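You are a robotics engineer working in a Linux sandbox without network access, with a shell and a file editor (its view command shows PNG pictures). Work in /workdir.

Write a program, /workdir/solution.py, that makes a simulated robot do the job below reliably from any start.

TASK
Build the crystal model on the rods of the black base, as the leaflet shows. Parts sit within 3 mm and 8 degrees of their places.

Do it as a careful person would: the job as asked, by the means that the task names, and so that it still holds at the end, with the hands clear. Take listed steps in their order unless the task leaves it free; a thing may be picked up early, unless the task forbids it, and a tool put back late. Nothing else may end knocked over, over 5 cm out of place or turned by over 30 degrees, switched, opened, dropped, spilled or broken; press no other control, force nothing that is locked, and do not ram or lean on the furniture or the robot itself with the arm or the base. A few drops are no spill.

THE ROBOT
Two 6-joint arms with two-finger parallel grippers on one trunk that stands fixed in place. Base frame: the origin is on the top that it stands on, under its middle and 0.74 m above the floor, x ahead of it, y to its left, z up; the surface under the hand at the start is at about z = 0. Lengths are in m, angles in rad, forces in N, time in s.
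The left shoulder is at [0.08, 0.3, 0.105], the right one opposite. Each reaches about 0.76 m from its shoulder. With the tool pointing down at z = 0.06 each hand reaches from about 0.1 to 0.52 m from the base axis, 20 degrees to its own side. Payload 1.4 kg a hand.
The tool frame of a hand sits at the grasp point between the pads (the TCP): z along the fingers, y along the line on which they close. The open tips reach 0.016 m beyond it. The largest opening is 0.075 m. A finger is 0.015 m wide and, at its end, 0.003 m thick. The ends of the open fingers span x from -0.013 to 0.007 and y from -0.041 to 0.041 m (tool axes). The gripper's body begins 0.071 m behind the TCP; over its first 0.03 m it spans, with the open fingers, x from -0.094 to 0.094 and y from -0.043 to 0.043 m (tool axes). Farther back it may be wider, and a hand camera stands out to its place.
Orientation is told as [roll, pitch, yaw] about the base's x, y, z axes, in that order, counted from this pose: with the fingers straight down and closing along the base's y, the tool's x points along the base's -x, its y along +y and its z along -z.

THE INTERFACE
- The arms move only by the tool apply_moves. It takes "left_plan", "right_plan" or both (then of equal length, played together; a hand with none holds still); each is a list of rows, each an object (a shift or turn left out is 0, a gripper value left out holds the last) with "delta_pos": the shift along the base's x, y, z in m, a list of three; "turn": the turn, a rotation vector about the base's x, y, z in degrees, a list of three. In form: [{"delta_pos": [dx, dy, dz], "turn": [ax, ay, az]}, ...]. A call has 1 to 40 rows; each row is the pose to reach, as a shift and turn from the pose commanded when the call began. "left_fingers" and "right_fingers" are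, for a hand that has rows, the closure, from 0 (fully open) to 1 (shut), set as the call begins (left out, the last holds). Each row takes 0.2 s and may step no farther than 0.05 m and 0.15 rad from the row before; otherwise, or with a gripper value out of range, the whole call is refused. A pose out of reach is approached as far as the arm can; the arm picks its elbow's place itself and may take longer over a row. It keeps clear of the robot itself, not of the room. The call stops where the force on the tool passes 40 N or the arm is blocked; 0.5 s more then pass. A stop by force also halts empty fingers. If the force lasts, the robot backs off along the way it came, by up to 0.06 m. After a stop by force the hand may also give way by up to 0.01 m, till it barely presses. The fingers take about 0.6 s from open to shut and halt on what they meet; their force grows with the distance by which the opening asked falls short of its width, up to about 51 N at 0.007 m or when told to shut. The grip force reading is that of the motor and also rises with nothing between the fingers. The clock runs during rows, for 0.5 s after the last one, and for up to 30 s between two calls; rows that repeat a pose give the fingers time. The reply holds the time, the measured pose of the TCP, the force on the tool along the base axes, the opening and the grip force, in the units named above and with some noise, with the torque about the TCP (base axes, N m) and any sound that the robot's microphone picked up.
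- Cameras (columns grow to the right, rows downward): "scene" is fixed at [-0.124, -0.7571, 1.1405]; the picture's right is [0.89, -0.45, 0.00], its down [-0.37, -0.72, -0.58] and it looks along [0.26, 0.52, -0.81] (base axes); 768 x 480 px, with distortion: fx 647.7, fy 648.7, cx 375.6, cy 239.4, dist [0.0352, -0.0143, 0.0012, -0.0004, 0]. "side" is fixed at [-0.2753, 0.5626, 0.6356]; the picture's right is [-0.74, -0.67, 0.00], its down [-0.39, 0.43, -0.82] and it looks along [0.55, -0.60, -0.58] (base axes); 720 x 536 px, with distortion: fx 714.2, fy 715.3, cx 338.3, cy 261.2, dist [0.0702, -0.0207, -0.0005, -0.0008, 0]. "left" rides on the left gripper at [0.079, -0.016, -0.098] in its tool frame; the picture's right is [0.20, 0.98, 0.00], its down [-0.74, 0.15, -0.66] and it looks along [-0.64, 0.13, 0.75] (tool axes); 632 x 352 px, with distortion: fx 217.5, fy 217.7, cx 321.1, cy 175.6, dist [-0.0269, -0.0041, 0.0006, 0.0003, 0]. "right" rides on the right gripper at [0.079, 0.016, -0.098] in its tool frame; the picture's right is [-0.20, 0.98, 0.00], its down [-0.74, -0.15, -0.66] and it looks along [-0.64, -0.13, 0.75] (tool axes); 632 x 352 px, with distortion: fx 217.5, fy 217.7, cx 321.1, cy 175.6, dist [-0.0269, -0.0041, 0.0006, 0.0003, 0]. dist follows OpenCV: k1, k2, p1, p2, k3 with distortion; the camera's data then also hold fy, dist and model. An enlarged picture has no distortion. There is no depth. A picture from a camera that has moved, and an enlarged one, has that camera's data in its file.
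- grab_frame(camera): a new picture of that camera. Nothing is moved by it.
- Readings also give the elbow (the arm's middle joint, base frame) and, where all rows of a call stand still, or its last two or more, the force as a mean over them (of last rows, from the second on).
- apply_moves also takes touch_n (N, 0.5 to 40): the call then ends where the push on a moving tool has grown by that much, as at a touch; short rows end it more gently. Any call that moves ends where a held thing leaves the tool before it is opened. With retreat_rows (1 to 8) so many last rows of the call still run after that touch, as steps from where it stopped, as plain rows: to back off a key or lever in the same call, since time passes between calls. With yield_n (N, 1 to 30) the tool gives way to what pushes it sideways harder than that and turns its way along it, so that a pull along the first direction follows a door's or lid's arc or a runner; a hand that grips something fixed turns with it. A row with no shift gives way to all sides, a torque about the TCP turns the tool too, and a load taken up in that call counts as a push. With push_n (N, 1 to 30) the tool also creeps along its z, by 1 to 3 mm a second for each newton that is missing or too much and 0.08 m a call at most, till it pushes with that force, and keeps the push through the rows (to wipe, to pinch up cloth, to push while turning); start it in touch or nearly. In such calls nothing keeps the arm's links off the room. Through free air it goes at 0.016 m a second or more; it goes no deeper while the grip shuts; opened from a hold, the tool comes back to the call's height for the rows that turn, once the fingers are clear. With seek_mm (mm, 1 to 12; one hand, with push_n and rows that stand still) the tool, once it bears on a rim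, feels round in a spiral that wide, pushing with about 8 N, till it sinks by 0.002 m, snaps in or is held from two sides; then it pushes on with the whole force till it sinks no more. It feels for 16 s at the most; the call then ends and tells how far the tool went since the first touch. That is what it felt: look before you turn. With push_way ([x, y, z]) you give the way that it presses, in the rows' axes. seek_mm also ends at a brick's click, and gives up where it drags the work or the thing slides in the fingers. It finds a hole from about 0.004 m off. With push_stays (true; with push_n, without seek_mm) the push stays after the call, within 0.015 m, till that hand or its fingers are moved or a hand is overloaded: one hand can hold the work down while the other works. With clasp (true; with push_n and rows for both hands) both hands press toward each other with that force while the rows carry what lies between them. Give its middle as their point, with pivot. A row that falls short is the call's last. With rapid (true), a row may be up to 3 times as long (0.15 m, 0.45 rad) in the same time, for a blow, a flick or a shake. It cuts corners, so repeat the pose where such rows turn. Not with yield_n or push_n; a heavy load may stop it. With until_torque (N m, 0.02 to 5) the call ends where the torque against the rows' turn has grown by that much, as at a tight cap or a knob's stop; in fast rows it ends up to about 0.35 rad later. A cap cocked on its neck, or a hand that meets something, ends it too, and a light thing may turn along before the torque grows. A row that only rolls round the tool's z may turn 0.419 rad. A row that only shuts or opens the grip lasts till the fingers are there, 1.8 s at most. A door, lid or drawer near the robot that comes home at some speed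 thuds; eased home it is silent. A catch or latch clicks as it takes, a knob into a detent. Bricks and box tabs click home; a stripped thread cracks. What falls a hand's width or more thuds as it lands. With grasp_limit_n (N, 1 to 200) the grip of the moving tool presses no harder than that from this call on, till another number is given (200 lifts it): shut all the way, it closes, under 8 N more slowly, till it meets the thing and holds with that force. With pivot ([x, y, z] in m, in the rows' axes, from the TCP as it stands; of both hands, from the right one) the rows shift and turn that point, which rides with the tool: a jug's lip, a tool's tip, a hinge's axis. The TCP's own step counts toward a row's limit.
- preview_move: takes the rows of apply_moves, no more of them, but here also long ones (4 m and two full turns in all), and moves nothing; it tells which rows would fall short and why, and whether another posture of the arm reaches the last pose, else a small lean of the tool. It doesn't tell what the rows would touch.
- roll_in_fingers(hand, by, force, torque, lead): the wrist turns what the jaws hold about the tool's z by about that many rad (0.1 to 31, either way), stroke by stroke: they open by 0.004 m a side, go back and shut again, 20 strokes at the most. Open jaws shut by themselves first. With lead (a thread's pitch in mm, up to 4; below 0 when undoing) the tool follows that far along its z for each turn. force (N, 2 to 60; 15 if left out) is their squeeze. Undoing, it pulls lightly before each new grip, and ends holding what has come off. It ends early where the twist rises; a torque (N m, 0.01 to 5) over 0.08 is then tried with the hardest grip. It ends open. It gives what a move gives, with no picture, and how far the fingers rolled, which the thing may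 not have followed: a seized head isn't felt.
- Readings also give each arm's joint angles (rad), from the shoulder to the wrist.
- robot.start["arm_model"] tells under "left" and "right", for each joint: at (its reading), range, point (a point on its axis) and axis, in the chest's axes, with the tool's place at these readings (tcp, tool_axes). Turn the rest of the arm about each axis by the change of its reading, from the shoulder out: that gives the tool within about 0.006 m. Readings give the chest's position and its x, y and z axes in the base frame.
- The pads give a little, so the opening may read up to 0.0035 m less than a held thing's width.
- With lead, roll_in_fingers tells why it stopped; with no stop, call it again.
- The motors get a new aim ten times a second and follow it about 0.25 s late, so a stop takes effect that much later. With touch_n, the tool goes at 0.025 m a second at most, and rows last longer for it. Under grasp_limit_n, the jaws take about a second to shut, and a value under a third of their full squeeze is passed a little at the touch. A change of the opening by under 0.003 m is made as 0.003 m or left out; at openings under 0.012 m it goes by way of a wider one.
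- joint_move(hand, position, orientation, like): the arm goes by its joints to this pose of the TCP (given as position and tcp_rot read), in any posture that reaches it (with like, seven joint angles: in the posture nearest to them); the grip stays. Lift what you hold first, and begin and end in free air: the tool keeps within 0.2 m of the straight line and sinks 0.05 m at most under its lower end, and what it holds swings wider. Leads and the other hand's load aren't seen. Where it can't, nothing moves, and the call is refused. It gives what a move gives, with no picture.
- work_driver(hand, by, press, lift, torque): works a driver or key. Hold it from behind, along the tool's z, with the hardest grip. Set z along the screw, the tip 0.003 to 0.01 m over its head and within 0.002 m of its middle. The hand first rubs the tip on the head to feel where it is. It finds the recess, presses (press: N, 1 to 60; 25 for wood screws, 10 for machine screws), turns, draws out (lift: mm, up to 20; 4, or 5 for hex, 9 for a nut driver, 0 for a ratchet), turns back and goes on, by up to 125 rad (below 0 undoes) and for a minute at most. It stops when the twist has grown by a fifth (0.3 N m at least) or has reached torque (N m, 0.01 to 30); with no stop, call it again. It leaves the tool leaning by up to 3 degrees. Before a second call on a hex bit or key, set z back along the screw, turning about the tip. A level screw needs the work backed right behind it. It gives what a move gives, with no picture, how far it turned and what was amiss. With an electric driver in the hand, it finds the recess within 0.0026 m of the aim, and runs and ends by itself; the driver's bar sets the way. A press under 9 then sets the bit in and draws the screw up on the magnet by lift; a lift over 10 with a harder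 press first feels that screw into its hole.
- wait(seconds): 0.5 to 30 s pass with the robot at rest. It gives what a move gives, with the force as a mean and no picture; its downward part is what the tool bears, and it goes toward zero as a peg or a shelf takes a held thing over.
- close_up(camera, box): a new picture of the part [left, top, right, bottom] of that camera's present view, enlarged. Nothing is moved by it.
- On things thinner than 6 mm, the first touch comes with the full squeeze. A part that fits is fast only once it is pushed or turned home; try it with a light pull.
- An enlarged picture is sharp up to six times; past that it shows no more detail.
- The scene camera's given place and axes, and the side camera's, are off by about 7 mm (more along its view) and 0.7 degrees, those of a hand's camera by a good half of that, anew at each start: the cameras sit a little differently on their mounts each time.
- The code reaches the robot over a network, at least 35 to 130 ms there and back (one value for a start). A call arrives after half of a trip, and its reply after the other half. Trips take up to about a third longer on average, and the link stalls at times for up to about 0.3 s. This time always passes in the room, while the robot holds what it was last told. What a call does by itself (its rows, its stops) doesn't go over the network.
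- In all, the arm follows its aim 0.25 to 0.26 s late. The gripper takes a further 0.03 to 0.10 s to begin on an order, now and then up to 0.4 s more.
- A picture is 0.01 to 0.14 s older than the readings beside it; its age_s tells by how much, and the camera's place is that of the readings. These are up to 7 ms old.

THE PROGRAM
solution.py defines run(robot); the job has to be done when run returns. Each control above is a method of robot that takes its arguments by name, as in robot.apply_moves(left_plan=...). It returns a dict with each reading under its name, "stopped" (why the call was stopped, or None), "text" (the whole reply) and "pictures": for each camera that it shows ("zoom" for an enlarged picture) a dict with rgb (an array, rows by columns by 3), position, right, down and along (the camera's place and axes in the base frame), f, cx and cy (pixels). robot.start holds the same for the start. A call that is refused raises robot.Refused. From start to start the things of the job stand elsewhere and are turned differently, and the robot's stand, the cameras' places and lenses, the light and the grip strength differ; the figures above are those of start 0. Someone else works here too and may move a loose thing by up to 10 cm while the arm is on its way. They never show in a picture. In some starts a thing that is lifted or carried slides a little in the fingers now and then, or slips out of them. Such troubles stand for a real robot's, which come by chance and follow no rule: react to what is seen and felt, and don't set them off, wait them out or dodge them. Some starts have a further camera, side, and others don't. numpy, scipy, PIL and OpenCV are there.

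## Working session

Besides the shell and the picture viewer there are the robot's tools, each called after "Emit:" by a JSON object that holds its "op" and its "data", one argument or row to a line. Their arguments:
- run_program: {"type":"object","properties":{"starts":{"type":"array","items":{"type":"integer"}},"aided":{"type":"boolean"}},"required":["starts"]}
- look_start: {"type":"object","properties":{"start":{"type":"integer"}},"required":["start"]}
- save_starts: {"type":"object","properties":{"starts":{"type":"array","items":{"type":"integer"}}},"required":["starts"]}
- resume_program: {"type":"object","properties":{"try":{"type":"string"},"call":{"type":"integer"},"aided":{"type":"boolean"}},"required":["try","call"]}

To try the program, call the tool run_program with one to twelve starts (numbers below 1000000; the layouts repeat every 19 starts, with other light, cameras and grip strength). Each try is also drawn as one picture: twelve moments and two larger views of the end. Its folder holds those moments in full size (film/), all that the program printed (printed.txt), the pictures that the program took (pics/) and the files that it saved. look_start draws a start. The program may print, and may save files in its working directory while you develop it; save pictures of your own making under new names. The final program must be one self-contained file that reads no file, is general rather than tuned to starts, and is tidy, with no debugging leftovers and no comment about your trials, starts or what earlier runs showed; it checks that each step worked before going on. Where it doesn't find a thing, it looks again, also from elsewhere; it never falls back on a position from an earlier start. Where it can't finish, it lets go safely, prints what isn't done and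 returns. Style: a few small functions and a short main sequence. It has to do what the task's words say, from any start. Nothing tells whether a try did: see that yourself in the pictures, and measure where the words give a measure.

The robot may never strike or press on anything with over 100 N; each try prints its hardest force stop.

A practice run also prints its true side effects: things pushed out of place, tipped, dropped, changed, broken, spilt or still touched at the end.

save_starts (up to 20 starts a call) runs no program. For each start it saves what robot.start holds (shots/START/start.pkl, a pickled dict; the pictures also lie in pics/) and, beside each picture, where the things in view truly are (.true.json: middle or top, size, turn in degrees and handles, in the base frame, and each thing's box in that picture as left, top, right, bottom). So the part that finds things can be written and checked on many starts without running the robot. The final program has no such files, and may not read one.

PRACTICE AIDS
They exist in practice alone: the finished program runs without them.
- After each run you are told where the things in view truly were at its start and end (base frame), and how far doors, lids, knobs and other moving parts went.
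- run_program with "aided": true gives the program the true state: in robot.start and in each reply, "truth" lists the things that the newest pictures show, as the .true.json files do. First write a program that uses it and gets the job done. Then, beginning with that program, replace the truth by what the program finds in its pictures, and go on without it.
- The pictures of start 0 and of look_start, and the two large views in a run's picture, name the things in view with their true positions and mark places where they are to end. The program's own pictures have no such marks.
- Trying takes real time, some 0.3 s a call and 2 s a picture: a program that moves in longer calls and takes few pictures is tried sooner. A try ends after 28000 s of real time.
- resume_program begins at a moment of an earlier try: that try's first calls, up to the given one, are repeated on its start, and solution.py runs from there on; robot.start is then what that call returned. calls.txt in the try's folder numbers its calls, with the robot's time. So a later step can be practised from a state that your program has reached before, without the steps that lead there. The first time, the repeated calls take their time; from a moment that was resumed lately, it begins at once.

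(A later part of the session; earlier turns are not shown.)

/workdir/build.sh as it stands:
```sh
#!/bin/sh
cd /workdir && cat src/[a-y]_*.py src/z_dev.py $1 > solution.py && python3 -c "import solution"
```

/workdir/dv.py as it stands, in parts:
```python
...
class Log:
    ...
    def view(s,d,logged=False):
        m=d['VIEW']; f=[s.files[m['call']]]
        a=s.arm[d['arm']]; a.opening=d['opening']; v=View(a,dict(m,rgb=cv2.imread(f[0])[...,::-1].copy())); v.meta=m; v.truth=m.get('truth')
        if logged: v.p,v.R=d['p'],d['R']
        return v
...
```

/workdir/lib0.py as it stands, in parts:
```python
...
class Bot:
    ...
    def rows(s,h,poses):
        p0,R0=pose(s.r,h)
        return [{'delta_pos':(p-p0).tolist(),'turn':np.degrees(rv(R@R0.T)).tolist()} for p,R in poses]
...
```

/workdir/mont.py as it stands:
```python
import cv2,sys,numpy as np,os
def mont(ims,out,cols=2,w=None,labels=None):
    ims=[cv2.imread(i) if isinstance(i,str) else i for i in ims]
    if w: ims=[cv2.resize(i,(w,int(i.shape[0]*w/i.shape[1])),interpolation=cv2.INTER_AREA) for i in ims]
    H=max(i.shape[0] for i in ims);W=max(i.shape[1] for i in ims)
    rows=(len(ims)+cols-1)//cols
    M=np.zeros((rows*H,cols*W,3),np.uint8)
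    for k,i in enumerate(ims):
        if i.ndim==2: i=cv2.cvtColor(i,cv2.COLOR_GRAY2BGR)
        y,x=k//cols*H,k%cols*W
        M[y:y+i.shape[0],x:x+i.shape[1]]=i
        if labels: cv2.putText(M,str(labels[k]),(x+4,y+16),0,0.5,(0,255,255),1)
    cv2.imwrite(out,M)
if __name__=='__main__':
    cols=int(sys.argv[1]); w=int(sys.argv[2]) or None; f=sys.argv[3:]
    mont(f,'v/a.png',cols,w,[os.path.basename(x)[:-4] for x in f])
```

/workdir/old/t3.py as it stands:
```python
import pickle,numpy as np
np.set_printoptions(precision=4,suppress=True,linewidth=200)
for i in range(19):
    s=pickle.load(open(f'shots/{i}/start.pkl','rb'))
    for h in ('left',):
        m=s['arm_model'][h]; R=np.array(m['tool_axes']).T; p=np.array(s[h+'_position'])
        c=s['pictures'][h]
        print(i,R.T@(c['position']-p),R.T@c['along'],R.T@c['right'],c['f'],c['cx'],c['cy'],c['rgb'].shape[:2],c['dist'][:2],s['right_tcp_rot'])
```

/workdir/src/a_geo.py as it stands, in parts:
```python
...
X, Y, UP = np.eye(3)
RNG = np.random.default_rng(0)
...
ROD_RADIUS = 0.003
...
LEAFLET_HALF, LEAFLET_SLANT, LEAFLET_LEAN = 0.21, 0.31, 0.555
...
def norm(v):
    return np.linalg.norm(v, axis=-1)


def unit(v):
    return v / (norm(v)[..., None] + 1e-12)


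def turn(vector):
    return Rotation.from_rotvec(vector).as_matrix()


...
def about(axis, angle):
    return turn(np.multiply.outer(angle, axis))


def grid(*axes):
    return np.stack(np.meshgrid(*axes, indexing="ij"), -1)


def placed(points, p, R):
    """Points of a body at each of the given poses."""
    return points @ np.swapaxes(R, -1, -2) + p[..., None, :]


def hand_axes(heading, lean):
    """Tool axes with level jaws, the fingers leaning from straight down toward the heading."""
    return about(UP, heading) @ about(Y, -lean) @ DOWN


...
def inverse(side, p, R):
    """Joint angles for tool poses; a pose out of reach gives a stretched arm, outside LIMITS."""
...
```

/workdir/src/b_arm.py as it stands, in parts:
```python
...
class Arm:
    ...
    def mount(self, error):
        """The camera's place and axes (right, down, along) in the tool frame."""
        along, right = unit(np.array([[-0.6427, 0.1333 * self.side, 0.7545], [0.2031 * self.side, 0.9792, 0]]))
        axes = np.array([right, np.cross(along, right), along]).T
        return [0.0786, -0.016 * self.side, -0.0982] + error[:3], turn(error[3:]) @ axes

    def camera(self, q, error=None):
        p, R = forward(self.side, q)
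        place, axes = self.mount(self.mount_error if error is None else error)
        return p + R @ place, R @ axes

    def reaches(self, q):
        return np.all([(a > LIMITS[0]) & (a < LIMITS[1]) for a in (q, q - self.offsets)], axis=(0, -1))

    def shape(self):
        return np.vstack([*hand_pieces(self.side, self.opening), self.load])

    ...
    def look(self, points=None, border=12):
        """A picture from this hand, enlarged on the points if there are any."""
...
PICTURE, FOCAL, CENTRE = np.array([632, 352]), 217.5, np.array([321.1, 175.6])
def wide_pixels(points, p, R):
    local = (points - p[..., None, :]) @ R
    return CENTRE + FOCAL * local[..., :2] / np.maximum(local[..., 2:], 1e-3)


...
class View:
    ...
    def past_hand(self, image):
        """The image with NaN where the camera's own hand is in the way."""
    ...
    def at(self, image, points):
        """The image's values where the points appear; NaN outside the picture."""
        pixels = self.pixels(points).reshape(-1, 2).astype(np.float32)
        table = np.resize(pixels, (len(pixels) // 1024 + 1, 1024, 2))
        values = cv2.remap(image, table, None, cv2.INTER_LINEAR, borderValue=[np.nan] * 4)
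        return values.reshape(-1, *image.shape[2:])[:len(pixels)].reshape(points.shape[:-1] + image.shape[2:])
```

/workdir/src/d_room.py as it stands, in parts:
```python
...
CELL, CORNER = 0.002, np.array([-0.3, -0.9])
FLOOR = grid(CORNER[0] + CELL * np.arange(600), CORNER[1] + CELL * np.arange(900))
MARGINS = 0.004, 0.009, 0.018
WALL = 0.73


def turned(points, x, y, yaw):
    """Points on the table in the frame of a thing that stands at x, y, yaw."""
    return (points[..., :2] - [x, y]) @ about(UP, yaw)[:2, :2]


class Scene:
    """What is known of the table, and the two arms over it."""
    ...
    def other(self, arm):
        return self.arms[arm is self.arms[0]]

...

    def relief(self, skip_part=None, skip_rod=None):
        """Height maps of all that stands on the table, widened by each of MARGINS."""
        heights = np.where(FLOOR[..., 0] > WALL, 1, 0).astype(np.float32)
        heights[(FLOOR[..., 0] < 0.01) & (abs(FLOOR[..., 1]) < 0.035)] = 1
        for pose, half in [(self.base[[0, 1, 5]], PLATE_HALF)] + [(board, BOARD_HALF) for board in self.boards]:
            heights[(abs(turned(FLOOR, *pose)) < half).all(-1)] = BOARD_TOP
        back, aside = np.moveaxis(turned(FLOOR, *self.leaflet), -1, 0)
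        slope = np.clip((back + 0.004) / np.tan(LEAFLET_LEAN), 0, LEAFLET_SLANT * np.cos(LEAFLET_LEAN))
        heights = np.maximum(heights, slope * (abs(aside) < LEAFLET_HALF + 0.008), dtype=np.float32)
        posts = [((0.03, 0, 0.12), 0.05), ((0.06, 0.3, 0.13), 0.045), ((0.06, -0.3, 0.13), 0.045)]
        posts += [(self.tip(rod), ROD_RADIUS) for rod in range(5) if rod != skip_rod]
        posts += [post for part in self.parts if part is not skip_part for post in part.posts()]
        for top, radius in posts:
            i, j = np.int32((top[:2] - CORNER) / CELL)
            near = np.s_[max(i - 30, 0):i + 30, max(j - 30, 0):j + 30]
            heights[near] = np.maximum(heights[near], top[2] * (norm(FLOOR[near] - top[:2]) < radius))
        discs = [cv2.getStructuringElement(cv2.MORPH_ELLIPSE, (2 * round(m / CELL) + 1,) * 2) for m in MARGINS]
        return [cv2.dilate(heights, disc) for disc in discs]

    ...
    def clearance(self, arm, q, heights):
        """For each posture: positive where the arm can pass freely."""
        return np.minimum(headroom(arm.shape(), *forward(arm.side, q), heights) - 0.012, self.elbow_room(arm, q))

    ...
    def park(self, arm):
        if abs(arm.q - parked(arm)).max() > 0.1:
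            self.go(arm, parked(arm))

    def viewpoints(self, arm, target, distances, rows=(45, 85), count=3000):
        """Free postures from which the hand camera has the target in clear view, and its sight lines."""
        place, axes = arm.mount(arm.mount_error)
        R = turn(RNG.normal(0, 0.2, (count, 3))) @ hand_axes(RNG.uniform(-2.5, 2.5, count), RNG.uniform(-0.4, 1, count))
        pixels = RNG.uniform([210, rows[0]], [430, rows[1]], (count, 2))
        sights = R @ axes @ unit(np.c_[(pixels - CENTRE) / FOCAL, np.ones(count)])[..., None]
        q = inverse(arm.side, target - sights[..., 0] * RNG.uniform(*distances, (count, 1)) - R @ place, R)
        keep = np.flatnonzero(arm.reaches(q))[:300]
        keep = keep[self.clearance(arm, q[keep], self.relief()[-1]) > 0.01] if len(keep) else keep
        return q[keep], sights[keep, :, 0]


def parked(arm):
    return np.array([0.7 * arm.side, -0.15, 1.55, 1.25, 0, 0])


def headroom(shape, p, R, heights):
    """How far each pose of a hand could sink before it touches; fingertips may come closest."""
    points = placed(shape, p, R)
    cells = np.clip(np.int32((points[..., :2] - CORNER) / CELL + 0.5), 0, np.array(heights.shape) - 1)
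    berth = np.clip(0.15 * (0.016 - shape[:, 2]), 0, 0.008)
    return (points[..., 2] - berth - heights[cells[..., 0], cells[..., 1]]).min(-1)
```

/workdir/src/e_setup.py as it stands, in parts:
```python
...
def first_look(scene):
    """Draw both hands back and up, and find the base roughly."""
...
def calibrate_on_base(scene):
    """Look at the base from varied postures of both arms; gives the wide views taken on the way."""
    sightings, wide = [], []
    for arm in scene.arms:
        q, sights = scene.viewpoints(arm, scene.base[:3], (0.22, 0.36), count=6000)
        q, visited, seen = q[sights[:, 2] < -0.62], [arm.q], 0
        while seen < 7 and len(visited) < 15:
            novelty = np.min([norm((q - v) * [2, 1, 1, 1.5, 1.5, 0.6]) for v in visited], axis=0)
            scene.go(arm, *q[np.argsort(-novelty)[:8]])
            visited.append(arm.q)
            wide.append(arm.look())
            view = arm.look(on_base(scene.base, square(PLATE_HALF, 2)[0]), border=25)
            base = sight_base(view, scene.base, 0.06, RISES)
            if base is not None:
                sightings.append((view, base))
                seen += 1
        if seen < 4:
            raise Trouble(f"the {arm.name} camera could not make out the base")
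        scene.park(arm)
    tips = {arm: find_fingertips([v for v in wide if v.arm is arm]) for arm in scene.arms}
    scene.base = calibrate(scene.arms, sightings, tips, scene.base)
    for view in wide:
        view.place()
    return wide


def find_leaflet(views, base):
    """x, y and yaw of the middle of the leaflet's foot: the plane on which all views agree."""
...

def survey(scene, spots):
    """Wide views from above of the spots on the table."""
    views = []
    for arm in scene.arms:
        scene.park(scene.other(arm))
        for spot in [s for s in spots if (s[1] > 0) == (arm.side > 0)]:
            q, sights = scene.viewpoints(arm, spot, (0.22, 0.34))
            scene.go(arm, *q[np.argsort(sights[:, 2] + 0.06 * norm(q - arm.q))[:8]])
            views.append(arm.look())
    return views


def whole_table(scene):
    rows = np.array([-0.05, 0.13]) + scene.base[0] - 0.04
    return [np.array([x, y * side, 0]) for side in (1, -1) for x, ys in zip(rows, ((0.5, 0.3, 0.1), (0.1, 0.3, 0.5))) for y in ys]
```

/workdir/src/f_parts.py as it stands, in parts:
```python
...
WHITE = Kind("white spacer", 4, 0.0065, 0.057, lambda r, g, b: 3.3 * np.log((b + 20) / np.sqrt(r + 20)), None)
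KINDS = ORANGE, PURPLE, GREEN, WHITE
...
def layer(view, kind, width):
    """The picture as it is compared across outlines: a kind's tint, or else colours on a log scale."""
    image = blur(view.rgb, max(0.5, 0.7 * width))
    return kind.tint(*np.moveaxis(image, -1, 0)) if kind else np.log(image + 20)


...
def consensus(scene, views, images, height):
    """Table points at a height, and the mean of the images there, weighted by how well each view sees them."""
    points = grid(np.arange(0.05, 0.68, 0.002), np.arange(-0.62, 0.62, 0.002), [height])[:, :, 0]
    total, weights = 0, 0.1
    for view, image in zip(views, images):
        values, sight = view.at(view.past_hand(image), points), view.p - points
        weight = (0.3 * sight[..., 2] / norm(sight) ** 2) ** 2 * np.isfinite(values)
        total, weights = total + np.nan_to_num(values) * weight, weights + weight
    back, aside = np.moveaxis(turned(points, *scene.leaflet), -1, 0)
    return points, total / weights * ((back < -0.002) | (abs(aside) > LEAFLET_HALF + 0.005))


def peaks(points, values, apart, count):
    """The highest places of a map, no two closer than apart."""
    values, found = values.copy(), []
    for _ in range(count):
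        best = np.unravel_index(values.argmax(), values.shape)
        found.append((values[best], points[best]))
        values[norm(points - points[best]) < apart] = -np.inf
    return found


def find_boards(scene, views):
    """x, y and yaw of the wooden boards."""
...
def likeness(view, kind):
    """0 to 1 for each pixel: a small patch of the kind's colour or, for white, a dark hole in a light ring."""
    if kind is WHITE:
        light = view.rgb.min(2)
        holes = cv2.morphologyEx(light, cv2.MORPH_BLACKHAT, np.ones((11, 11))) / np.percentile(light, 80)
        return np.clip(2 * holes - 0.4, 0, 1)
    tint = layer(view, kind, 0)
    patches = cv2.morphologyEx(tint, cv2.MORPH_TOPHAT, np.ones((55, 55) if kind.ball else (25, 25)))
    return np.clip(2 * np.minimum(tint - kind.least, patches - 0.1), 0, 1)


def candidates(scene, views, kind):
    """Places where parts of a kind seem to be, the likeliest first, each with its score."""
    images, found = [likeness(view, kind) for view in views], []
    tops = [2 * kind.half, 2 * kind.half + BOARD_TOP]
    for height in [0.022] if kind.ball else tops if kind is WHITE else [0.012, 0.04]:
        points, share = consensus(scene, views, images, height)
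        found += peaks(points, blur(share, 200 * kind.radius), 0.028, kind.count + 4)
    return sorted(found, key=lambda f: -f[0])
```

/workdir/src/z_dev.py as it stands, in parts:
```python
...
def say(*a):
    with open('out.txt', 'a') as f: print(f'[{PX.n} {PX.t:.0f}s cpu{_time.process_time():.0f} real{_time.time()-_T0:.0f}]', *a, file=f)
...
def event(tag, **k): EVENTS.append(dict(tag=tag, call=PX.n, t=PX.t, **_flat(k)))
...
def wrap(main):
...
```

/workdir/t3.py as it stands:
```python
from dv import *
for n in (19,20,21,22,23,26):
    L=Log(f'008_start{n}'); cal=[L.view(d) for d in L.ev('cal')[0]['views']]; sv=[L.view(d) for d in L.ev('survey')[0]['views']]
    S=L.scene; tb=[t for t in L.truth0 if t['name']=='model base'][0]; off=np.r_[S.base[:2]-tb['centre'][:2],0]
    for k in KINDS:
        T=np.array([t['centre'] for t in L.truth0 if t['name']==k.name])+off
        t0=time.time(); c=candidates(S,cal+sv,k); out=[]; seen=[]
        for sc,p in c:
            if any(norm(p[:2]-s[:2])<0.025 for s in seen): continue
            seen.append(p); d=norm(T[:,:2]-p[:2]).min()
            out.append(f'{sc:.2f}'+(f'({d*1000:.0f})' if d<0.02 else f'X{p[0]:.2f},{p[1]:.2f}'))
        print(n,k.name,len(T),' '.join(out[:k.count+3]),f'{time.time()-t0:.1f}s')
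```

```bash
cd /workdir && python3 - <<'E'
s=open('src/f_parts.py').read()
a=s.index('        light = view.rgb.min(2)'); b=s.index('    tint = layer(view, kind, 0)')
s=s[:a]+'''        light, away = view.rgb.min(2), norm(grid(*[np.arange(-8, 9)] * 2))
        rings = np.max([cv2.erode(light, np.uint8(abs(away - radius) < 0.5)) for radius in (3, 4, 5, 6, 7.5)], axis=0)
        return cv2.dilate(np.clip(4 * (rings - light) / np.percentile(light, 80) - 0.6, 0, 1), np.ones((7, 7)))
'''+s[b:]
s=s.replace("tops if kind is WHITE else [0.012, 0.04]","tops if kind is WHITE else [0.007, 0.028]")
open('src/f_parts.py','w').write(s)
E
python3 t3.py | grep spacer
```

```text
19 orange spacer 1 0.80(3) 0.33X0.35,-0.21 0.23X0.34,-0.24 0.18X0.43,0.35 1.3s
19 white spacer 4 0.67(2) 0.67(2) 0.52(16) 0.39X0.24,-0.29 0.37(13) 0.30X0.29,0.40 0.29X0.22,0.15 1.5s
20 orange spacer 1 0.84(7) 0.76X0.23,0.29 0.25X0.50,-0.19 0.25X0.51,-0.12 1.1s
20 white spacer 4 0.65(1) 0.64(0) 0.63(4) 0.46X0.13,-0.51 0.43X0.31,0.20 0.42X0.35,0.40 0.38(4) 1.3s
21 orange spacer 1 0.48X0.39,0.44 0.35X0.39,0.40 0.22X0.39,0.47 0.17X0.35,-0.09 1.1s
21 white spacer 4 0.70(9) 0.69(5) 0.56(8) 0.43(7) 0.37X0.39,-0.20 0.37X0.38,-0.16 0.35X0.39,0.44 1.4s
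22 orange spacer 1 0.81(5) 0.40X0.49,0.00 0.30X0.38,0.53 0.25X0.34,0.52 1.0s
22 white spacer 4 0.70(1) 0.65(7) 0.50(4) 0.48(2) 0.35X0.41,-0.10 0.24X0.42,0.45 0.23X0.31,0.35 1.4s
23 orange spacer 1 0.73(8) 0.29X0.24,0.44 0.24X0.41,-0.00 0.15X0.37,0.38 1.0s
23 white spacer 4 0.59(5) 0.58(5) 0.57(3) 0.47(6) 0.33X0.38,0.40 0.30X0.35,-0.10 0.30X0.31,-0.14 1.3s
26 orange spacer 1 0.86(3) 0.16X0.31,-0.15 0.14X0.29,0.21 0.14X0.27,0.35 1.2s
26 white spacer 4 0.69(5) 0.64(9) 0.58(8) 0.41(1) 0.41X0.30,0.28 0.31X0.24,0.32 0.29X0.25,0.28 1.3s
```

```bash
cd /workdir && python3 - <<'E'
s=open('src/e_setup.py').read()
a=s.index('def survey')
s=s[:a]+'''def survey(scene, spots):
    """Wide views from above that show each of the spots on the table about twice."""
    def showing(arm, q, points):
        p, R = arm.camera(q)
        pixels = wide_pixels(points, p, R)
        return ((pixels > 15) & (pixels < [617, 130])).all(-1) * np.minimum(2 * sharpness(p[..., None, :], points), 1)

    views, spots = [], spots[scene.open_table(spots)]
    for arm in scene.arms:
        mine = spots[spots[:, 1] * arm.side > 0]
        if len(mine):
            scene.park(scene.other(arm))
            q, _ = scene.viewpoints(arm, mine[RNG.integers(len(mine), size=3000)], (0.22, 0.34))
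            shown, wanted = showing(arm, q, mine), np.ones(len(mine))
            while len(q) and (shown @ wanted).max() > 6 and len(views) < 20:
                scene.go(arm, *q[np.argsort(-shown @ wanted / (1 + 0.1 * norm(q - arm.q)))[:8]])
                views.append(arm.look())
                wanted *= 1 - 0.75 * showing(arm, arm.q, mine)
    return views


def sharpness(eye, points):
    """How well an eye sees points on the table: best from near and from above."""
    return (0.3 * (eye - points)[..., 2] / norm(eye - points) ** 2) ** 2


TABLE = grid(np.arange(0.11, 0.62, 0.03), np.arange(-0.555, 0.56, 0.03), [0.02]).reshape(-1, 3)
'''
open('src/e_setup.py','w').write(s)
s=open('src/f_parts.py').read()
a=s.index("        values, sight = view.at"); b=s.index('def peaks')
s=s[:a]+'''        values = view.at(view.past_hand(image), points)
        weight = sharpness(view.p, points) * np.isfinite(values)
        total, weights = total + np.nan_to_num(values) * weight, weights + weight
    return points, total / weights * scene.open_table(points)


'''+s[b:]
s+='''

def close_look(scene, point, slack, earlier=()):
    """An enlarged view of a place on the table, from another side than the earlier views."""
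    arm = scene.arms[int(point[1] < 0)]
    q, sights = scene.viewpoints(arm, point, (0.15, 0.24))
    cost = 3 * abs(sights[:, 2] + 0.8) + 0.15 * norm(q - arm.q)
    for view in earlier:
        cost += 3 * np.maximum(sights @ unit(point - view.p) - 0.6, 0)
    if scene.crowds(arm, q[np.argsort(cost)[:8]]):
        scene.park(scene.other(arm))
    scene.go(arm, *q[np.argsort(cost)[:8]])
    return arm.look(point + slack * np.vstack([np.eye(3), -np.eye(3)]))
'''
s=s.replace('''    if scene.crowds(arm, q[np.argsort(cost)[:8]]):
        scene.park(scene.other(arm))
''','').replace('''    arm = scene.arms[int(point[1] < 0)]
''','''    arm = scene.arms[int(point[1] < 0)]
    scene.park(scene.other(arm))
''')
open('src/f_parts.py','w').write(s)

s=open('src/d_room.py').read()
s=s.replace("WALL = 0.73\n","PEGS = grid([-0.035, 0.035], [-0.09, -0.03, 0.03, 0.09], [0.024]).reshape(-1, 3)\n")
s=s.replace("np.where(FLOOR[..., 0] > WALL, 1, 0)","np.where(FLOOR[..., 0] > self.leaflet[0] + 0.19, 1, 0)")
s=s.replace('''        posts += [post for part''','''        posts += [(peg, ROD_RADIUS) for x, y, yaw in self.boards for peg in PEGS @ about(UP, yaw).T + [x, y, 0]]
        posts += [post for part''')
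s=s.replace('''    def relief(''','''    def open_table(self, points):
        """Whether points lie where loose parts can be: not behind the leaflet or the wall."""
        back, aside = np.moveaxis(turned(points, *self.leaflet), -1, 0)
        return back < np.where(abs(aside) > LEAFLET_HALF + 0.005, 0.17, -0.002)

    def relief(''')
a=s.index('    def viewpoints'); b=s.index('def parked')
s=s[:a]+'''    def viewpoints(self, arm, target, distances, rows=(45, 85), count=3000):
        """Free postures from which the hand camera has the target in clear view, and its sight lines."""
        place, axes = arm.mount(arm.mount_error)
        R = turn(RNG.normal(0, 0.2, (count, 3))) @ hand_axes(RNG.uniform(-2.5, 2.5, count), RNG.uniform(-0.4, 1.3, count))
        pixels = RNG.uniform([210, rows[0]], [430, rows[1]], (count, 2))
        sights = (R @ axes @ unit(np.c_[(pixels - CENTRE) / FOCAL, np.ones(count)])[..., None])[..., 0]
        q = inverse(arm.side, target - sights * RNG.uniform(*distances, (count, 1)) - R @ place, R)
        fine, _, coarse = self.relief()
        lines = target - sights * np.arange(0.035, distances[0], 0.006)[:, None, None]
        keep = np.flatnonzero(arm.reaches(q) & (height_over(lines, fine).min(0) > 0))[:300]
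        keep = keep[self.clearance(arm, q[keep], coarse) > 0.01] if len(keep) else keep
        return q[keep], sights[keep]


'''+s[b:]
a=s.index('def headroom')
s=s[:a]+'''def height_over(points, heights):
    cells = np.clip(np.int32((points[..., :2] - CORNER) / CELL + 0.5), 0, np.array(heights.shape) - 1)
    return points[..., 2] - heights[cells[..., 0], cells[..., 1]]


def headroom(shape, p, R, heights):
    """How far each pose of a hand could sink before it touches; fingertips may come closest."""
    return (height_over(placed(shape, p, R), heights) - np.clip(0.15 * (0.016 - shape[:, 2]), 0, 0.008)).min(-1)
'''
open('src/d_room.py','w').write(s)
s=open('src/e_setup.py').read()
s=s.replace("scene.viewpoints(arm, scene.base[:3], (0.22, 0.36), count=6000)","scene.viewpoints(arm, scene.base[:3] + 0.045 * X * 0, (0.22, 0.36), count=6000)") if 0 else s
open('src/e_setup.py','w').write(s)
E
cat > x2.py <<'E'
def main(robot):
    scene = Scene(robot)
    scene.base = first_look(scene); say('base', scene.base)
    scene.leaflet = scene.base[[0, 1, 2]] + [0.05, 0, 0]
    scene.leaflet[0] += 0.0
    wide = calibrate_on_base(scene); say('base', scene.base, *[(np.degrees(a.offsets).round(1), (a.mount_error*1000).round(1)) for a in scene.arms])
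    scene.leaflet = find_leaflet(wide, scene.base); say('leaflet', scene.leaflet)
    event('cal', scene=scene, views=wide)
    views = survey(scene, TABLE); say('survey', len(views))
    scene.boards = find_boards(scene, views + wide)
    event('survey', scene=scene, views=views)
    todo = []
    for kind in KINDS:
        seen = []
        for score, point in candidates(scene, views + wide, kind):
            if len(seen) < kind.count + 1 + (kind is WHITE) and all(norm(point[:2] - s[:2]) > 0.025 for s in seen):
                seen.append(point); todo.append((kind, score, point))
    for kind, score, point in sorted(todo, key=lambda t: -t[2][1]):
        try:
            point = np.r_[point[:2], 0.035] if kind is WHITE else point
            view = close_look(scene, point, 0.045 if not kind.ball else 0.035)
            event('look', kind=kind, score=score, point=point, view=view)
        except Trouble as e: say('trouble', e, kind.name, point)
run = wrap(main)
E
./build.sh x2.py && cat > t4.py <<'E'
from dv import *
L=Log('008_start19'); S=L.scene
for a in S.arms: a.read=parked(a)-a.offsets
lf=S.leaflet
S.leaflet=S.base[[0,1,2]]+[0.05,0,0]
for a in S.arms:
    q,s=S.viewpoints(a,S.base[:3],(0.22,0.36),count=6000); print(len(q),(s[:,2]<-0.62).sum())
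S.leaflet=lf
class V: pass
def go(arm,*g): arm.read=g[0]-arm.offsets; print(arm.name,g[0].round(2))
S.go=go
for a in S.arms: a.look=lambda *k: None
t=time.time(); print(len(survey(S,TABLE)),time.time()-t)
E
python3 t4.py
```

```text
138 84
161 104
left [-0.06 -0.41  1.93  1.43 -0.17 -0.47]
left [ 0.23  0.13  1.48  1.22 -0.22 -1.01]
left [ 0.38 -0.01  1.62  1.37  0.27  0.9 ]
left [-0.01 -0.61  2.17  1.42 -0.52  1.74]
left [ 0.68 -0.31  1.82  1.44 -0.08  1.03]
left [-0.22  0.14  1.58  1.37  0.15  1.63]
left [-0.25 -0.12  1.84  1.42  0.41  1.77]
left [-0.55  0.14  1.25  1.39  0.02 -0.48]
left [ 1.   -0.03  1.67  1.42  0.11  0.57]
left [-0.47 -0.14  1.74  1.43 -0.41 -1.6 ]
left [-0.07  0.37  1.13  1.29 -0.14 -0.5 ]
left [ 0.74 -0.54  1.95  1.33 -0.01  1.14]
left [ 0.7  -0.15  1.55  1.25  0.    0.  ]
right [-0.61 -0.11  1.55  1.36  0.08 -0.41]
right [ 0.38 -0.28  1.8   1.35 -0.13  0.73]
right [ 0.46 -0.15  1.74  1.36 -0.07 -0.5 ]
right [-0.81 -0.6   1.96  1.45 -0.09  1.05]
right [-0.21 -0.1   1.73  1.41 -0.14  1.66]
right [0.59 0.02 1.59 1.43 0.09 0.65]
right [ 0.31  0.03  1.67  1.26 -0.48  1.92]
right [0.56 0.22 1.36 1.48 0.3  1.48]
20 0.23654747009277344
```

```bash
cd /workdir && sed -e 's/views.append(arm.look())/views.append(arm.look()); print((shown@wanted).max().round(), len(mine), (wanted>0.9).sum(), (wanted>0.4).sum(),len(q))/' src/e_setup.py > /tmp/e.py && sed -i 's/^class V: pass/exec(open("\/tmp\/e.py").read())/; s/; print(arm.name,g\[0\].round(2))//' t4.py && python3 t4.py
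```

```text
138 84
161 104
69.0 289 289 289 264
60.0 289 206 235 264
47.0 289 129 194 264
41.0 289 87 153 264
29.0 289 62 109 264
24.0 289 40 87 264
19.0 289 28 70 264
19.0 289 22 57 264
17.0 289 13 38 264
11.0 289 6 19 264
8.0 289 1 11 264
8.0 289 1 8 264
77.0 265 265 265 242
69.0 265 176 213 242
46.0 265 105 153 242
34.0 265 61 120 242
26.0 265 34 90 242
25.0 265 28 70 242
17.0 265 13 49 242
13.0 265 10 32 242
20 0.22537469863891602
```

```bash
cd /workdir && python3 - <<'E'
s=open('src/e_setup.py').read()
s=s.replace("while len(q) and (shown @ wanted).max() > 6 and len(views) < 20:","while len(q) and (shown @ wanted).max() > 1 + 0.03 * len(mine):")
s=s.replace("""        return ((pixels > 15) & (pixels < [617, 130])).all(-1) * np.minimum(2 * sharpness(p[..., None, :], points), 1)""",
"""        clear = ((pixels > 12) & (pixels < [620, 135])).all(-1)
        return clear * np.minimum(2 * sharpness(p[..., None, :], points), 1)""")
s=s.replace("""                scene.go(arm, *q[np.argsort(-shown @ wanted / (1 + 0.1 * norm(q - arm.q)))[:8]])
                views.append(arm.look())
                wanted *= 1 - 0.75 * showing(arm, arm.q, mine)""","""                best = np.argsort(-shown @ wanted / (1 + 0.1 * norm(q - arm.q)))[:8]
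                scene.go(arm, *q[best])
                views.append(arm.look())
                shown[best[0]], wanted = 0, wanted * (1 - 0.75 * showing(arm, arm.q, mine))""")
open('src/e_setup.py','w').write(s)
E
./build.sh x2.py
```

```text
(no output)
```

Emit:
{"op": "run_program", "data": {
  "starts": [19,20,21,23,26,27,29,31,33,36],
  "aided": true
}}

```text
start 19: the program ran to its end; ended at 231 s after 135 calls; force stops 0; side effects: none; picture: runs/009_start19/film.png
truly, at the start (base frame, m): model base middle [0.305, -0.042, 0.067], turned -86.0 degrees; green ball middle [0.402, 0.246, 0.017], turned -105.0 degrees; green ball middle [0.2, 0.155, 0.029], turned -145.0 degrees; white spacer middle [0.297, 0.098, 0.04], turned -88.0 degrees; green ball middle [0.171, -0.004, 0.017], turned 170.0 degrees; green ball middle [0.261, 0.383, 0.017], turned -167.0 degrees; white spacer middle [0.295, 0.158, 0.04], turned -88.0 degrees; green ball middle [0.244, -0.237, 0.029], turned 56.0 degrees; green ball middle [0.175, -0.095, 0.017], turned 71.0 degrees; white spacer middle [0.298, -0.343, 0.04], turned -100.0 degrees; green ball middle [0.37, -0.247, 0.017], turned 132.0 degrees; green ball middle [0.167, -0.31, 0.017], turned -74.0 degrees; white spacer middle [0.309, -0.284, 0.04], turned -100.0 degrees; orange spacer middle [0.403, 0.322, 0.023], turned -121.0 degrees; purple ball middle [0.206, -0.44, 0.015], turned 60.0 degrees; peg board middle [0.269, -0.307, 0.012], turned -100.0 degrees
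truly, at the end (base frame, m): model base middle [0.305, -0.042, 0.067], turned -86.0 degrees; green ball middle [0.402, 0.246, 0.017], turned -105.0 degrees; green ball middle [0.2, 0.155, 0.029], turned -145.0 degrees; white spacer middle [0.297, 0.098, 0.04], turned -88.0 degrees; green ball middle [0.171, -0.004, 0.017], turned 170.0 degrees; green ball middle [0.261, 0.383, 0.017], turned -167.0 degrees; white spacer middle [0.295, 0.158, 0.04], turned -88.0 degrees; green ball middle [0.244, -0.237, 0.029], turned 56.0 degrees; green ball middle [0.175, -0.095, 0.017], turned 71.0 degrees; white spacer middle [0.298, -0.343, 0.04], turned -100.0 degrees; green ball middle [0.37, -0.247, 0.017], turned 132.0 degrees; green ball middle [0.167, -0.31, 0.017], turned -74.0 degrees; white spacer middle [0.309, -0.284, 0.04], turned -100.0 degrees; orange spacer middle [0.403, 0.322, 0.023], turned -121.0 degrees; purple ball middle [0.206, -0.44, 0.015], turned 60.0 degrees; peg board middle [0.269, -0.307, 0.012], turned -100.0 degrees

start 20: the program ran to its end; ended at 237 s after 130 calls; force stops 0; side effects: none; picture: runs/009_start20/film.png
truly, at the start (base frame, m): model base middle [0.441, 0.005, 0.067], turned -100.0 degrees; green ball middle [0.366, 0.382, 0.029], turned 8.0 degrees; green ball middle [0.455, 0.359, 0.017], turned 37.0 degrees; white spacer middle [0.363, 0.2, 0.04], turned -100.0 degrees; green ball middle [0.284, 0.091, 0.017], turned 104.0 degrees; green ball middle [0.505, 0.212, 0.017], turned 107.0 degrees; white spacer middle [0.373, 0.259, 0.04], turned -100.0 degrees; green ball middle [0.312, -0.088, 0.017], turned 28.0 degrees; green ball middle [0.279, -0.208, 0.017], turned 97.0 degrees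; white spacer middle [0.48, -0.255, 0.04], turned -93.0 degrees; green ball middle [0.364, -0.363, 0.017], turned 43.0 degrees; green ball middle [0.449, -0.42, 0.017], turned -168.0 degrees; white spacer middle [0.483, -0.195, 0.04], turned -93.0 degrees; orange spacer middle [0.252, 0.286, 0.006], turned -88.0 degrees; purple ball middle [0.396, -0.199, 0.027], turned 18.0 degrees; peg board middle [0.344, 0.295, 0.012], turned -100.0 degrees
truly, at the end (base frame, m): model base middle [0.441, 0.005, 0.067], turned -100.0 degrees; green ball middle [0.366, 0.382, 0.029], turned 8.0 degrees; green ball middle [0.455, 0.359, 0.017], turned 37.0 degrees; white spacer middle [0.363, 0.2, 0.04], turned -100.0 degrees; green ball middle [0.284, 0.091, 0.017], turned 104.0 degrees; green ball middle [0.505, 0.212, 0.017], turned 107.0 degrees; white spacer middle [0.373, 0.259, 0.04], turned -100.0 degrees; green ball middle [0.312, -0.088, 0.017], turned 28.0 degrees; green ball middle [0.279, -0.208, 0.017], turned 97.0 degrees; white spacer middle [0.48, -0.255, 0.04], turned -93.0 degrees; green ball middle [0.364, -0.363, 0.017], turned 43.0 degrees; green ball middle [0.449, -0.42, 0.017], turned -168.0 degrees; white spacer middle [0.483, -0.195, 0.04], turned -93.0 degrees; orange spacer middle [0.252, 0.286, 0.006], turned -88.0 degrees; purple ball middle [0.396, -0.199, 0.027], turned 18.0 degrees; peg board middle [0.446, -0.223, 0.012], turned -93.0 degrees

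start 21: the program ran to its end; ended at 237 s after 137 calls; force stops 0; side effects: none; picture: runs/009_start21/film.png
truly, at the start (base frame, m): model base middle [0.324, 0.048, 0.067], turned 178.0 degrees; green ball middle [0.361, 0.167, 0.017], turned 110.0 degrees; green ball middle [0.293, 0.247, 0.017], turned -155.0 degrees; white spacer middle [0.479, 0.179, 0.04], turned -87.0 degrees; green ball middle [0.318, 0.328, 0.017], turned 93.0 degrees; green ball middle [0.275, 0.173, 0.017], turned 38.0 degrees; white spacer middle [0.475, 0.239, 0.04], turned -87.0 degrees; green ball middle [0.288, -0.191, 0.017], turned -141.0 degrees; green ball middle [0.483, -0.209, 0.017], turned 56.0 degrees; white spacer middle [0.436, -0.24, 0.04], turned -88.0 degrees; green ball middle [0.48, -0.05, 0.017], turned -11.0 degrees; green ball middle [0.501, -0.126, 0.017], turned 170.0 degrees; white spacer middle [0.434, -0.18, 0.04], turned -88.0 degrees; orange spacer middle [0.404, 0.423, 0.023], turned 158.0 degrees; purple ball middle [0.494, 0.031, 0.015], turned 138.0 degrees; peg board middle [0.439, 0.267, 0.012], turned -87.0 degrees
truly, at the end (base frame, m): model base middle [0.324, 0.048, 0.067], turned 178.0 degrees; green ball middle [0.361, 0.167, 0.017], turned 110.0 degrees; green ball middle [0.293, 0.247, 0.017], turned -155.0 degrees; white spacer middle [0.479, 0.179, 0.04], turned -87.0 degrees; green ball middle [0.318, 0.328, 0.017], turned 93.0 degrees; green ball middle [0.275, 0.173, 0.017], turned 38.0 degrees; white spacer middle [0.475, 0.239, 0.04], turned -87.0 degrees; green ball middle [0.288, -0.191, 0.017], turned -141.0 degrees; green ball middle [0.483, -0.209, 0.017], turned 56.0 degrees; white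 spacer middle [0.436, -0.24, 0.04], turned -88.0 degrees; green ball middle [0.48, -0.05, 0.017], turned -11.0 degrees; green ball middle [0.501, -0.126, 0.017], turned 170.0 degrees; white spacer middle [0.434, -0.18, 0.04], turned -88.0 degrees; orange spacer middle [0.404, 0.423, 0.023], turned 158.0 degrees; purple ball middle [0.494, 0.031, 0.015], turned 138.0 degrees; peg board middle [0.4, -0.211, 0.012], turned -88.0 degrees

start 23: the program ran to its end; ended at 240 s after 133 calls; force stops 0; side effects: none; picture: runs/009_start23/film.png
truly, at the start (base frame, m): model base middle [0.353, 0.126, 0.067], turned -90.0 degrees; green ball middle [0.324, 0.519, 0.017], turned -168.0 degrees; green ball middle [0.426, 0.447, 0.029], turned 91.0 degrees; white spacer middle [0.441, 0.272, 0.04], turned -82.0 degrees; green ball middle [0.443, 0.385, 0.029], turned 39.0 degrees; green ball middle [0.262, 0.24, 0.017], turned 65.0 degrees; white spacer middle [0.433, 0.331, 0.04], turned -82.0 degrees; green ball middle [0.313, -0.289, 0.017], turned -170.0 degrees; green ball middle [0.232, 0.031, 0.017], turned -170.0 degrees; white spacer middle [0.39, -0.15, 0.04], turned -90.0 degrees; green ball middle [0.251, -0.141, 0.017], turned -89.0 degrees; green ball middle [0.441, 0.014, 0.017], turned -91.0 degrees; white spacer middle [0.39, -0.09, 0.04], turned -90.0 degrees; orange spacer middle [0.228, 0.463, 0.023], turned 28.0 degrees; purple ball middle [0.394, -0.27, 0.016], turned 64.0 degrees; peg board middle [0.355, -0.12, 0.012], turned -90.0 degrees
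truly, at the end (base frame, m): model base middle [0.353, 0.126, 0.067], turned -90.0 degrees; green ball middle [0.283, 0.555, 0.017], turned -170.0 degrees; green ball middle [0.426, 0.447, 0.029], turned 91.0 degrees; white spacer middle [0.441, 0.272, 0.04], turned -82.0 degrees; green ball middle [0.443, 0.385, 0.029], turned 39.0 degrees; green ball middle [0.262, 0.24, 0.017], turned 65.0 degrees; white spacer middle [0.433, 0.331, 0.04], turned -82.0 degrees; green ball middle [0.313, -0.289, 0.017], turned -170.0 degrees; green ball middle [0.232, 0.031, 0.017], turned -170.0 degrees; white spacer middle [0.39, -0.15, 0.04], turned -90.0 degrees; green ball middle [0.251, -0.141, 0.017], turned -89.0 degrees; green ball middle [0.441, 0.014, 0.017], turned -91.0 degrees; white spacer middle [0.39, -0.09, 0.04], turned -90.0 degrees; orange spacer middle [0.228, 0.463, 0.023], turned 28.0 degrees; purple ball middle [0.394, -0.27, 0.016], turned 64.0 degrees; peg board middle [0.355, -0.12, 0.012], turned -90.0 degrees

start 26: the program ran to its end; ended at 254 s after 143 calls; force stops 0; side effects: none; picture: runs/009_start26/film.png
truly, at the start (base frame, m): model base middle [0.256, -0.033, 0.067], turned -86.0 degrees; green ball middle [0.19, 0.161, 0.017], turned -144.0 degrees; green ball middle [0.294, 0.325, 0.029], turned 65.0 degrees; white spacer middle [0.317, 0.157, 0.04], turned -84.0 degrees; green ball middle [0.158, 0.337, 0.017], turned 77.0 degrees; green ball middle [0.126, -0.04, 0.017], turned -61.0 degrees; white spacer middle [0.31, 0.217, 0.04], turned -84.0 degrees; green ball middle [0.164, -0.171, 0.017], turned 77.0 degrees; green ball middle [0.365, -0.278, 0.017], turned -102.0 degrees; white spacer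 middle [0.29, -0.3, 0.04], turned -90.0 degrees; green ball middle [0.34, -0.171, 0.017], turned 28.0 degrees; green ball middle [0.144, -0.402, 0.017], turned 13.0 degrees; white spacer middle [0.29, -0.24, 0.04], turned -90.0 degrees; orange spacer middle [0.367, -0.001, 0.023], turned -26.0 degrees; purple ball middle [0.321, -0.466, 0.016], turned -167.0 degrees; peg board middle [0.272, 0.242, 0.012], turned -84.0 degrees
truly, at the end (base frame, m): model base middle [0.233, 0.021, 0.067], turned -86.0 degrees; green ball middle [0.19, 0.161, 0.017], turned -144.0 degrees; green ball middle [0.294, 0.325, 0.029], turned 65.0 degrees; white spacer middle [0.317, 0.157, 0.04], turned -84.0 degrees; green ball middle [0.158, 0.337, 0.017], turned 77.0 degrees; green ball middle [0.126, -0.04, 0.017], turned -61.0 degrees; white spacer middle [0.31, 0.217, 0.04], turned -84.0 degrees; green ball middle [0.171, -0.173, 0.017], turned 80.0 degrees; green ball middle [0.365, -0.278, 0.017], turned -102.0 degrees; white spacer middle [0.29, -0.3, 0.04], turned -90.0 degrees; green ball middle [0.34, -0.171, 0.017], turned 28.0 degrees; green ball middle [0.144, -0.402, 0.017], turned 13.0 degrees; white spacer middle [0.29, -0.24, 0.04], turned -90.0 degrees; orange spacer middle [0.367, -0.001, 0.023], turned -26.0 degrees; purple ball middle [0.321, -0.466, 0.016], turned -167.0 degrees; peg board middle [0.255, -0.27, 0.012], turned -90.0 degrees

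start 27: the program ran to its end; ended at 225 s after 130 calls; force stops 0; side effects: none; picture: runs/009_start27/film.png
truly, at the start (base frame, m): model base middle [0.44, -0.035, 0.067], turned -92.0 degrees; green ball middle [0.477, 0.232, 0.029], turned 90.0 degrees; green ball middle [0.296, 0.305, 0.017], turned 57.0 degrees; white spacer middle [0.447, 0.122, 0.04], turned -93.0 degrees; green ball middle [0.354, 0.099, 0.029], turned 60.0 degrees; green ball middle [0.282, 0.122, 0.017], turned 11.0 degrees; white spacer middle [0.45, 0.182, 0.04], turned -93.0 degrees; green ball middle [0.306, -0.195, 0.017], turned -40.0 degrees; green ball middle [0.272, -0.168, 0.017], turned -100.0 degrees; white spacer middle [0.44, -0.3, 0.04], turned -90.0 degrees; green ball middle [0.286, -0.022, 0.017], turned -175.0 degrees; green ball middle [0.523, -0.281, 0.017], turned 101.0 degrees; white spacer middle [0.44, -0.24, 0.04], turned -90.0 degrees; orange spacer middle [0.364, 0.351, 0.023], turned 10.0 degrees; purple ball middle [0.495, -0.384, 0.015], turned -5.0 degrees; peg board middle [0.405, -0.27, 0.012], turned -90.0 degrees
truly, at the end (base frame, m): model base middle [0.44, -0.035, 0.067], turned -92.0 degrees; green ball middle [0.476, 0.227, 0.029], turned 89.0 degrees; green ball middle [0.296, 0.305, 0.017], turned 57.0 degrees; white spacer middle [0.444, 0.118, 0.04], turned -83.0 degrees; green ball middle [0.341, 0.045, 0.017], turned -85.0 degrees; green ball middle [0.282, 0.122, 0.017], turned 11.0 degrees; white spacer middle [0.449, 0.178, 0.04], turned -94.0 degrees; green ball middle [0.306, -0.195, 0.017], turned -40.0 degrees; green ball middle [0.272, -0.168, 0.017], turned -100.0 degrees; white spacer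 middle [0.44, -0.3, 0.04], turned -90.0 degrees; green ball middle [0.286, -0.022, 0.017], turned -175.0 degrees; green ball middle [0.523, -0.281, 0.017], turned 101.0 degrees; white spacer middle [0.44, -0.24, 0.04], turned -90.0 degrees; orange spacer middle [0.364, 0.351, 0.023], turned 10.0 degrees; purple ball middle [0.495, -0.384, 0.015], turned -5.0 degrees; peg board middle [0.405, -0.27, 0.012], turned -90.0 degrees

start 29: the program ran to its end; ended at 212 s after 128 calls; force stops 0; side effects: none; picture: runs/009_start29/film.png
truly, at the start (base frame, m): model base middle [0.364, 0.078, 0.067], turned -96.0 degrees; green ball middle [0.289, 0.387, 0.017], turned 118.0 degrees; green ball middle [0.361, 0.207, 0.029], turned 151.0 degrees; white spacer middle [0.436, 0.238, 0.04], turned -88.0 degrees; green ball middle [0.495, 0.238, 0.017], turned -88.0 degrees; green ball middle [0.514, 0.345, 0.018], turned -123.0 degrees; white spacer middle [0.434, 0.298, 0.04], turned -88.0 degrees; green ball middle [0.488, -0.29, 0.017], turned 89.0 degrees; green ball middle [0.315, -0.334, 0.017], turned 1.0 degrees; white spacer middle [0.44, -0.2, 0.04], turned -90.0 degrees; green ball middle [0.51, -0.201, 0.017], turned -14.0 degrees; green ball middle [0.301, -0.084, 0.017], turned 88.0 degrees; white spacer middle [0.44, -0.14, 0.04], turned -90.0 degrees; orange spacer middle [0.405, 0.495, 0.023], turned -32.0 degrees; purple ball middle [0.372, -0.014, 0.016], turned -141.0 degrees; peg board middle [0.398, 0.327, 0.012], turned -88.0 degrees
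truly, at the end (base frame, m): model base middle [0.364, 0.078, 0.067], turned -96.0 degrees; green ball middle [0.289, 0.387, 0.017], turned 118.0 degrees; green ball middle [0.361, 0.207, 0.029], turned 151.0 degrees; white spacer middle [0.436, 0.239, 0.04], turned -88.0 degrees; green ball middle [0.495, 0.238, 0.017], turned -88.0 degrees; green ball middle [0.514, 0.345, 0.018], turned -123.0 degrees; white spacer middle [0.434, 0.299, 0.04], turned -100.0 degrees; green ball middle [0.488, -0.29, 0.017], turned 89.0 degrees; green ball middle [0.315, -0.334, 0.017], turned 1.0 degrees; white spacer middle [0.44, -0.2, 0.04], turned -90.0 degrees; green ball middle [0.51, -0.201, 0.017], turned -14.0 degrees; green ball middle [0.301, -0.084, 0.017], turned 88.0 degrees; white spacer middle [0.44, -0.14, 0.04], turned -90.0 degrees; orange spacer middle [0.405, 0.495, 0.023], turned -32.0 degrees; purple ball middle [0.372, -0.014, 0.016], turned -141.0 degrees; peg board middle [0.405, -0.17, 0.012], turned -90.0 degrees

start 31: the program ran to its end; ended at 224 s after 132 calls; force stops 0; side effects: none; picture: runs/009_start31/film.png
truly, at the start (base frame, m): model base middle [0.311, 0.056, 0.067], turned -179.0 degrees; green ball middle [0.224, 0.209, 0.017], turned 154.0 degrees; green ball middle [0.27, 0.346, 0.017], turned -112.0 degrees; white spacer middle [0.401, 0.219, 0.04], turned -87.0 degrees; green ball middle [0.273, 0.422, 0.017], turned -168.0 degrees; green ball middle [0.485, 0.313, 0.017], turned -35.0 degrees; white spacer middle [0.399, 0.279, 0.04], turned -87.0 degrees; green ball middle [0.25, -0.077, 0.017], turned 35.0 degrees; green ball middle [0.235, -0.36, 0.017], turned -178.0 degrees; white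 spacer middle [0.421, -0.231, 0.04], turned -93.0 degrees; green ball middle [0.456, 0.061, 0.017], turned 157.0 degrees; green ball middle [0.435, -0.277, 0.029], turned 133.0 degrees; white spacer middle [0.425, -0.171, 0.04], turned -93.0 degrees; orange spacer middle [0.487, 0.265, 0.023], turned -87.0 degrees; purple ball middle [0.448, -0.035, 0.016], turned -9.0 degrees; peg board middle [0.362, 0.308, 0.012], turned -87.0 degrees
truly, at the end (base frame, m): model base middle [0.311, 0.056, 0.067], turned -179.0 degrees; green ball middle [0.224, 0.209, 0.017], turned 154.0 degrees; green ball middle [0.27, 0.346, 0.017], turned -112.0 degrees; white spacer middle [0.401, 0.219, 0.04], turned -87.0 degrees; green ball middle [0.273, 0.422, 0.017], turned -168.0 degrees; green ball middle [0.485, 0.313, 0.017], turned -35.0 degrees; white spacer middle [0.399, 0.279, 0.04], turned -87.0 degrees; green ball middle [0.25, -0.077, 0.017], turned 35.0 degrees; green ball middle [0.235, -0.36, 0.017], turned -178.0 degrees; white spacer middle [0.421, -0.231, 0.04], turned -93.0 degrees; green ball middle [0.456, 0.061, 0.017], turned 157.0 degrees; green ball middle [0.435, -0.277, 0.029], turned 133.0 degrees; white spacer middle [0.425, -0.171, 0.04], turned -93.0 degrees; orange spacer middle [0.487, 0.265, 0.023], turned -87.0 degrees; purple ball middle [0.448, -0.035, 0.016], turned -9.0 degrees; peg board middle [0.388, -0.199, 0.012], turned -93.0 degrees

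start 33: the program ran to its end; ended at 213 s after 128 calls; force stops 0; side effects: none; picture: runs/009_start33/film.png
truly, at the start (base frame, m): model base middle [0.303, 0.138, 0.067], turned 8.0 degrees; green ball middle [0.238, 0.412, 0.017], turned 54.0 degrees; green ball middle [0.245, 0.284, 0.017], turned 104.0 degrees; white spacer middle [0.405, 0.274, 0.04], turned -88.0 degrees; green ball middle [0.412, 0.504, 0.017], turned -115.0 degrees; green ball middle [0.242, 0.011, 0.017], turned 12.0 degrees; white spacer middle [0.403, 0.334, 0.04], turned -88.0 degrees; green ball middle [0.285, -0.285, 0.017], turned 151.0 degrees; green ball middle [0.441, 0.172, 0.017], turned -18.0 degrees; white spacer middle [0.39, -0.15, 0.04], turned -90.0 degrees; green ball middle [0.343, -0.213, 0.029], turned 102.0 degrees; green ball middle [0.435, 0.088, 0.017], turned 134.0 degrees; white spacer middle [0.39, -0.09, 0.04], turned -90.0 degrees; orange spacer middle [0.461, 0.436, 0.023], turned 148.0 degrees; purple ball middle [0.371, 0.023, 0.015], turned -103.0 degrees; peg board middle [0.367, 0.363, 0.012], turned -88.0 degrees
truly, at the end (base frame, m): model base middle [0.303, 0.138, 0.067], turned 8.0 degrees; green ball middle [0.238, 0.412, 0.017], turned 54.0 degrees; green ball middle [0.245, 0.284, 0.017], turned 104.0 degrees; white spacer middle [0.405, 0.274, 0.04], turned -88.0 degrees; green ball middle [0.412, 0.504, 0.017], turned -115.0 degrees; green ball middle [0.242, 0.011, 0.017], turned 12.0 degrees; white spacer middle [0.403, 0.334, 0.04], turned -88.0 degrees; green ball middle [0.285, -0.285, 0.017], turned 151.0 degrees; green ball middle [0.441, 0.172, 0.017], turned -18.0 degrees; white spacer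 middle [0.39, -0.15, 0.04], turned -90.0 degrees; green ball middle [0.343, -0.213, 0.029], turned 102.0 degrees; green ball middle [0.435, 0.088, 0.017], turned 134.0 degrees; white spacer middle [0.39, -0.09, 0.04], turned -90.0 degrees; orange spacer middle [0.461, 0.436, 0.023], turned 148.0 degrees; purple ball middle [0.371, 0.023, 0.015], turned -103.0 degrees; peg board middle [0.355, -0.12, 0.012], turned -90.0 degrees

start 36: the program ran to its end; ended at 221 s after 128 calls; force stops 0; side effects: none; picture: runs/009_start36/film.png
truly, at the start (base frame, m): model base middle [0.33, 0.058, 0.067], turned 89.0 degrees; green ball middle [0.361, 0.427, 0.017], turned 176.0 degrees; green ball middle [0.245, 0.197, 0.017], turned 104.0 degrees; white spacer middle [0.39, 0.18, 0.04], turned -90.0 degrees; green ball middle [0.236, 0.317, 0.017], turned -19.0 degrees; green ball middle [0.214, 0.426, 0.017], turned 25.0 degrees; white spacer middle [0.39, 0.24, 0.04], turned -90.0 degrees; green ball middle [0.389, -0.381, 0.017], turned 19.0 degrees; green ball middle [0.259, -0.344, 0.017], turned -83.0 degrees; white spacer middle [0.39, -0.25, 0.04], turned -90.0 degrees; green ball middle [0.378, -0.083, 0.017], turned -30.0 degrees; green ball middle [0.344, -0.179, 0.029], turned 104.0 degrees; white spacer middle [0.39, -0.19, 0.04], turned -90.0 degrees; orange spacer middle [0.462, 0.306, 0.023], turned -62.0 degrees; purple ball middle [0.269, -0.063, 0.015], turned -173.0 degrees; peg board middle [0.355, 0.27, 0.012], turned -90.0 degrees
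truly, at the end (base frame, m): model base middle [0.33, 0.058, 0.067], turned 89.0 degrees; green ball middle [0.361, 0.427, 0.017], turned 176.0 degrees; green ball middle [0.245, 0.197, 0.017], turned 104.0 degrees; white spacer middle [0.39, 0.18, 0.04], turned -90.0 degrees; green ball middle [0.236, 0.317, 0.017], turned -19.0 degrees; green ball middle [0.214, 0.426, 0.017], turned 25.0 degrees; white spacer middle [0.39, 0.24, 0.04], turned -90.0 degrees; green ball middle [0.389, -0.381, 0.017], turned 19.0 degrees; green ball middle [0.259, -0.344, 0.017], turned -83.0 degrees; white spacer middle [0.39, -0.25, 0.04], turned -90.0 degrees; green ball middle [0.378, -0.083, 0.017], turned -30.0 degrees; green ball middle [0.344, -0.179, 0.029], turned 104.0 degrees; white spacer middle [0.39, -0.19, 0.04], turned -90.0 degrees; orange spacer middle [0.462, 0.306, 0.023], turned -62.0 degrees; purple ball middle [0.269, -0.063, 0.015], turned -173.0 degrees; peg board middle [0.355, -0.22, 0.012], turned -90.0 degrees
```

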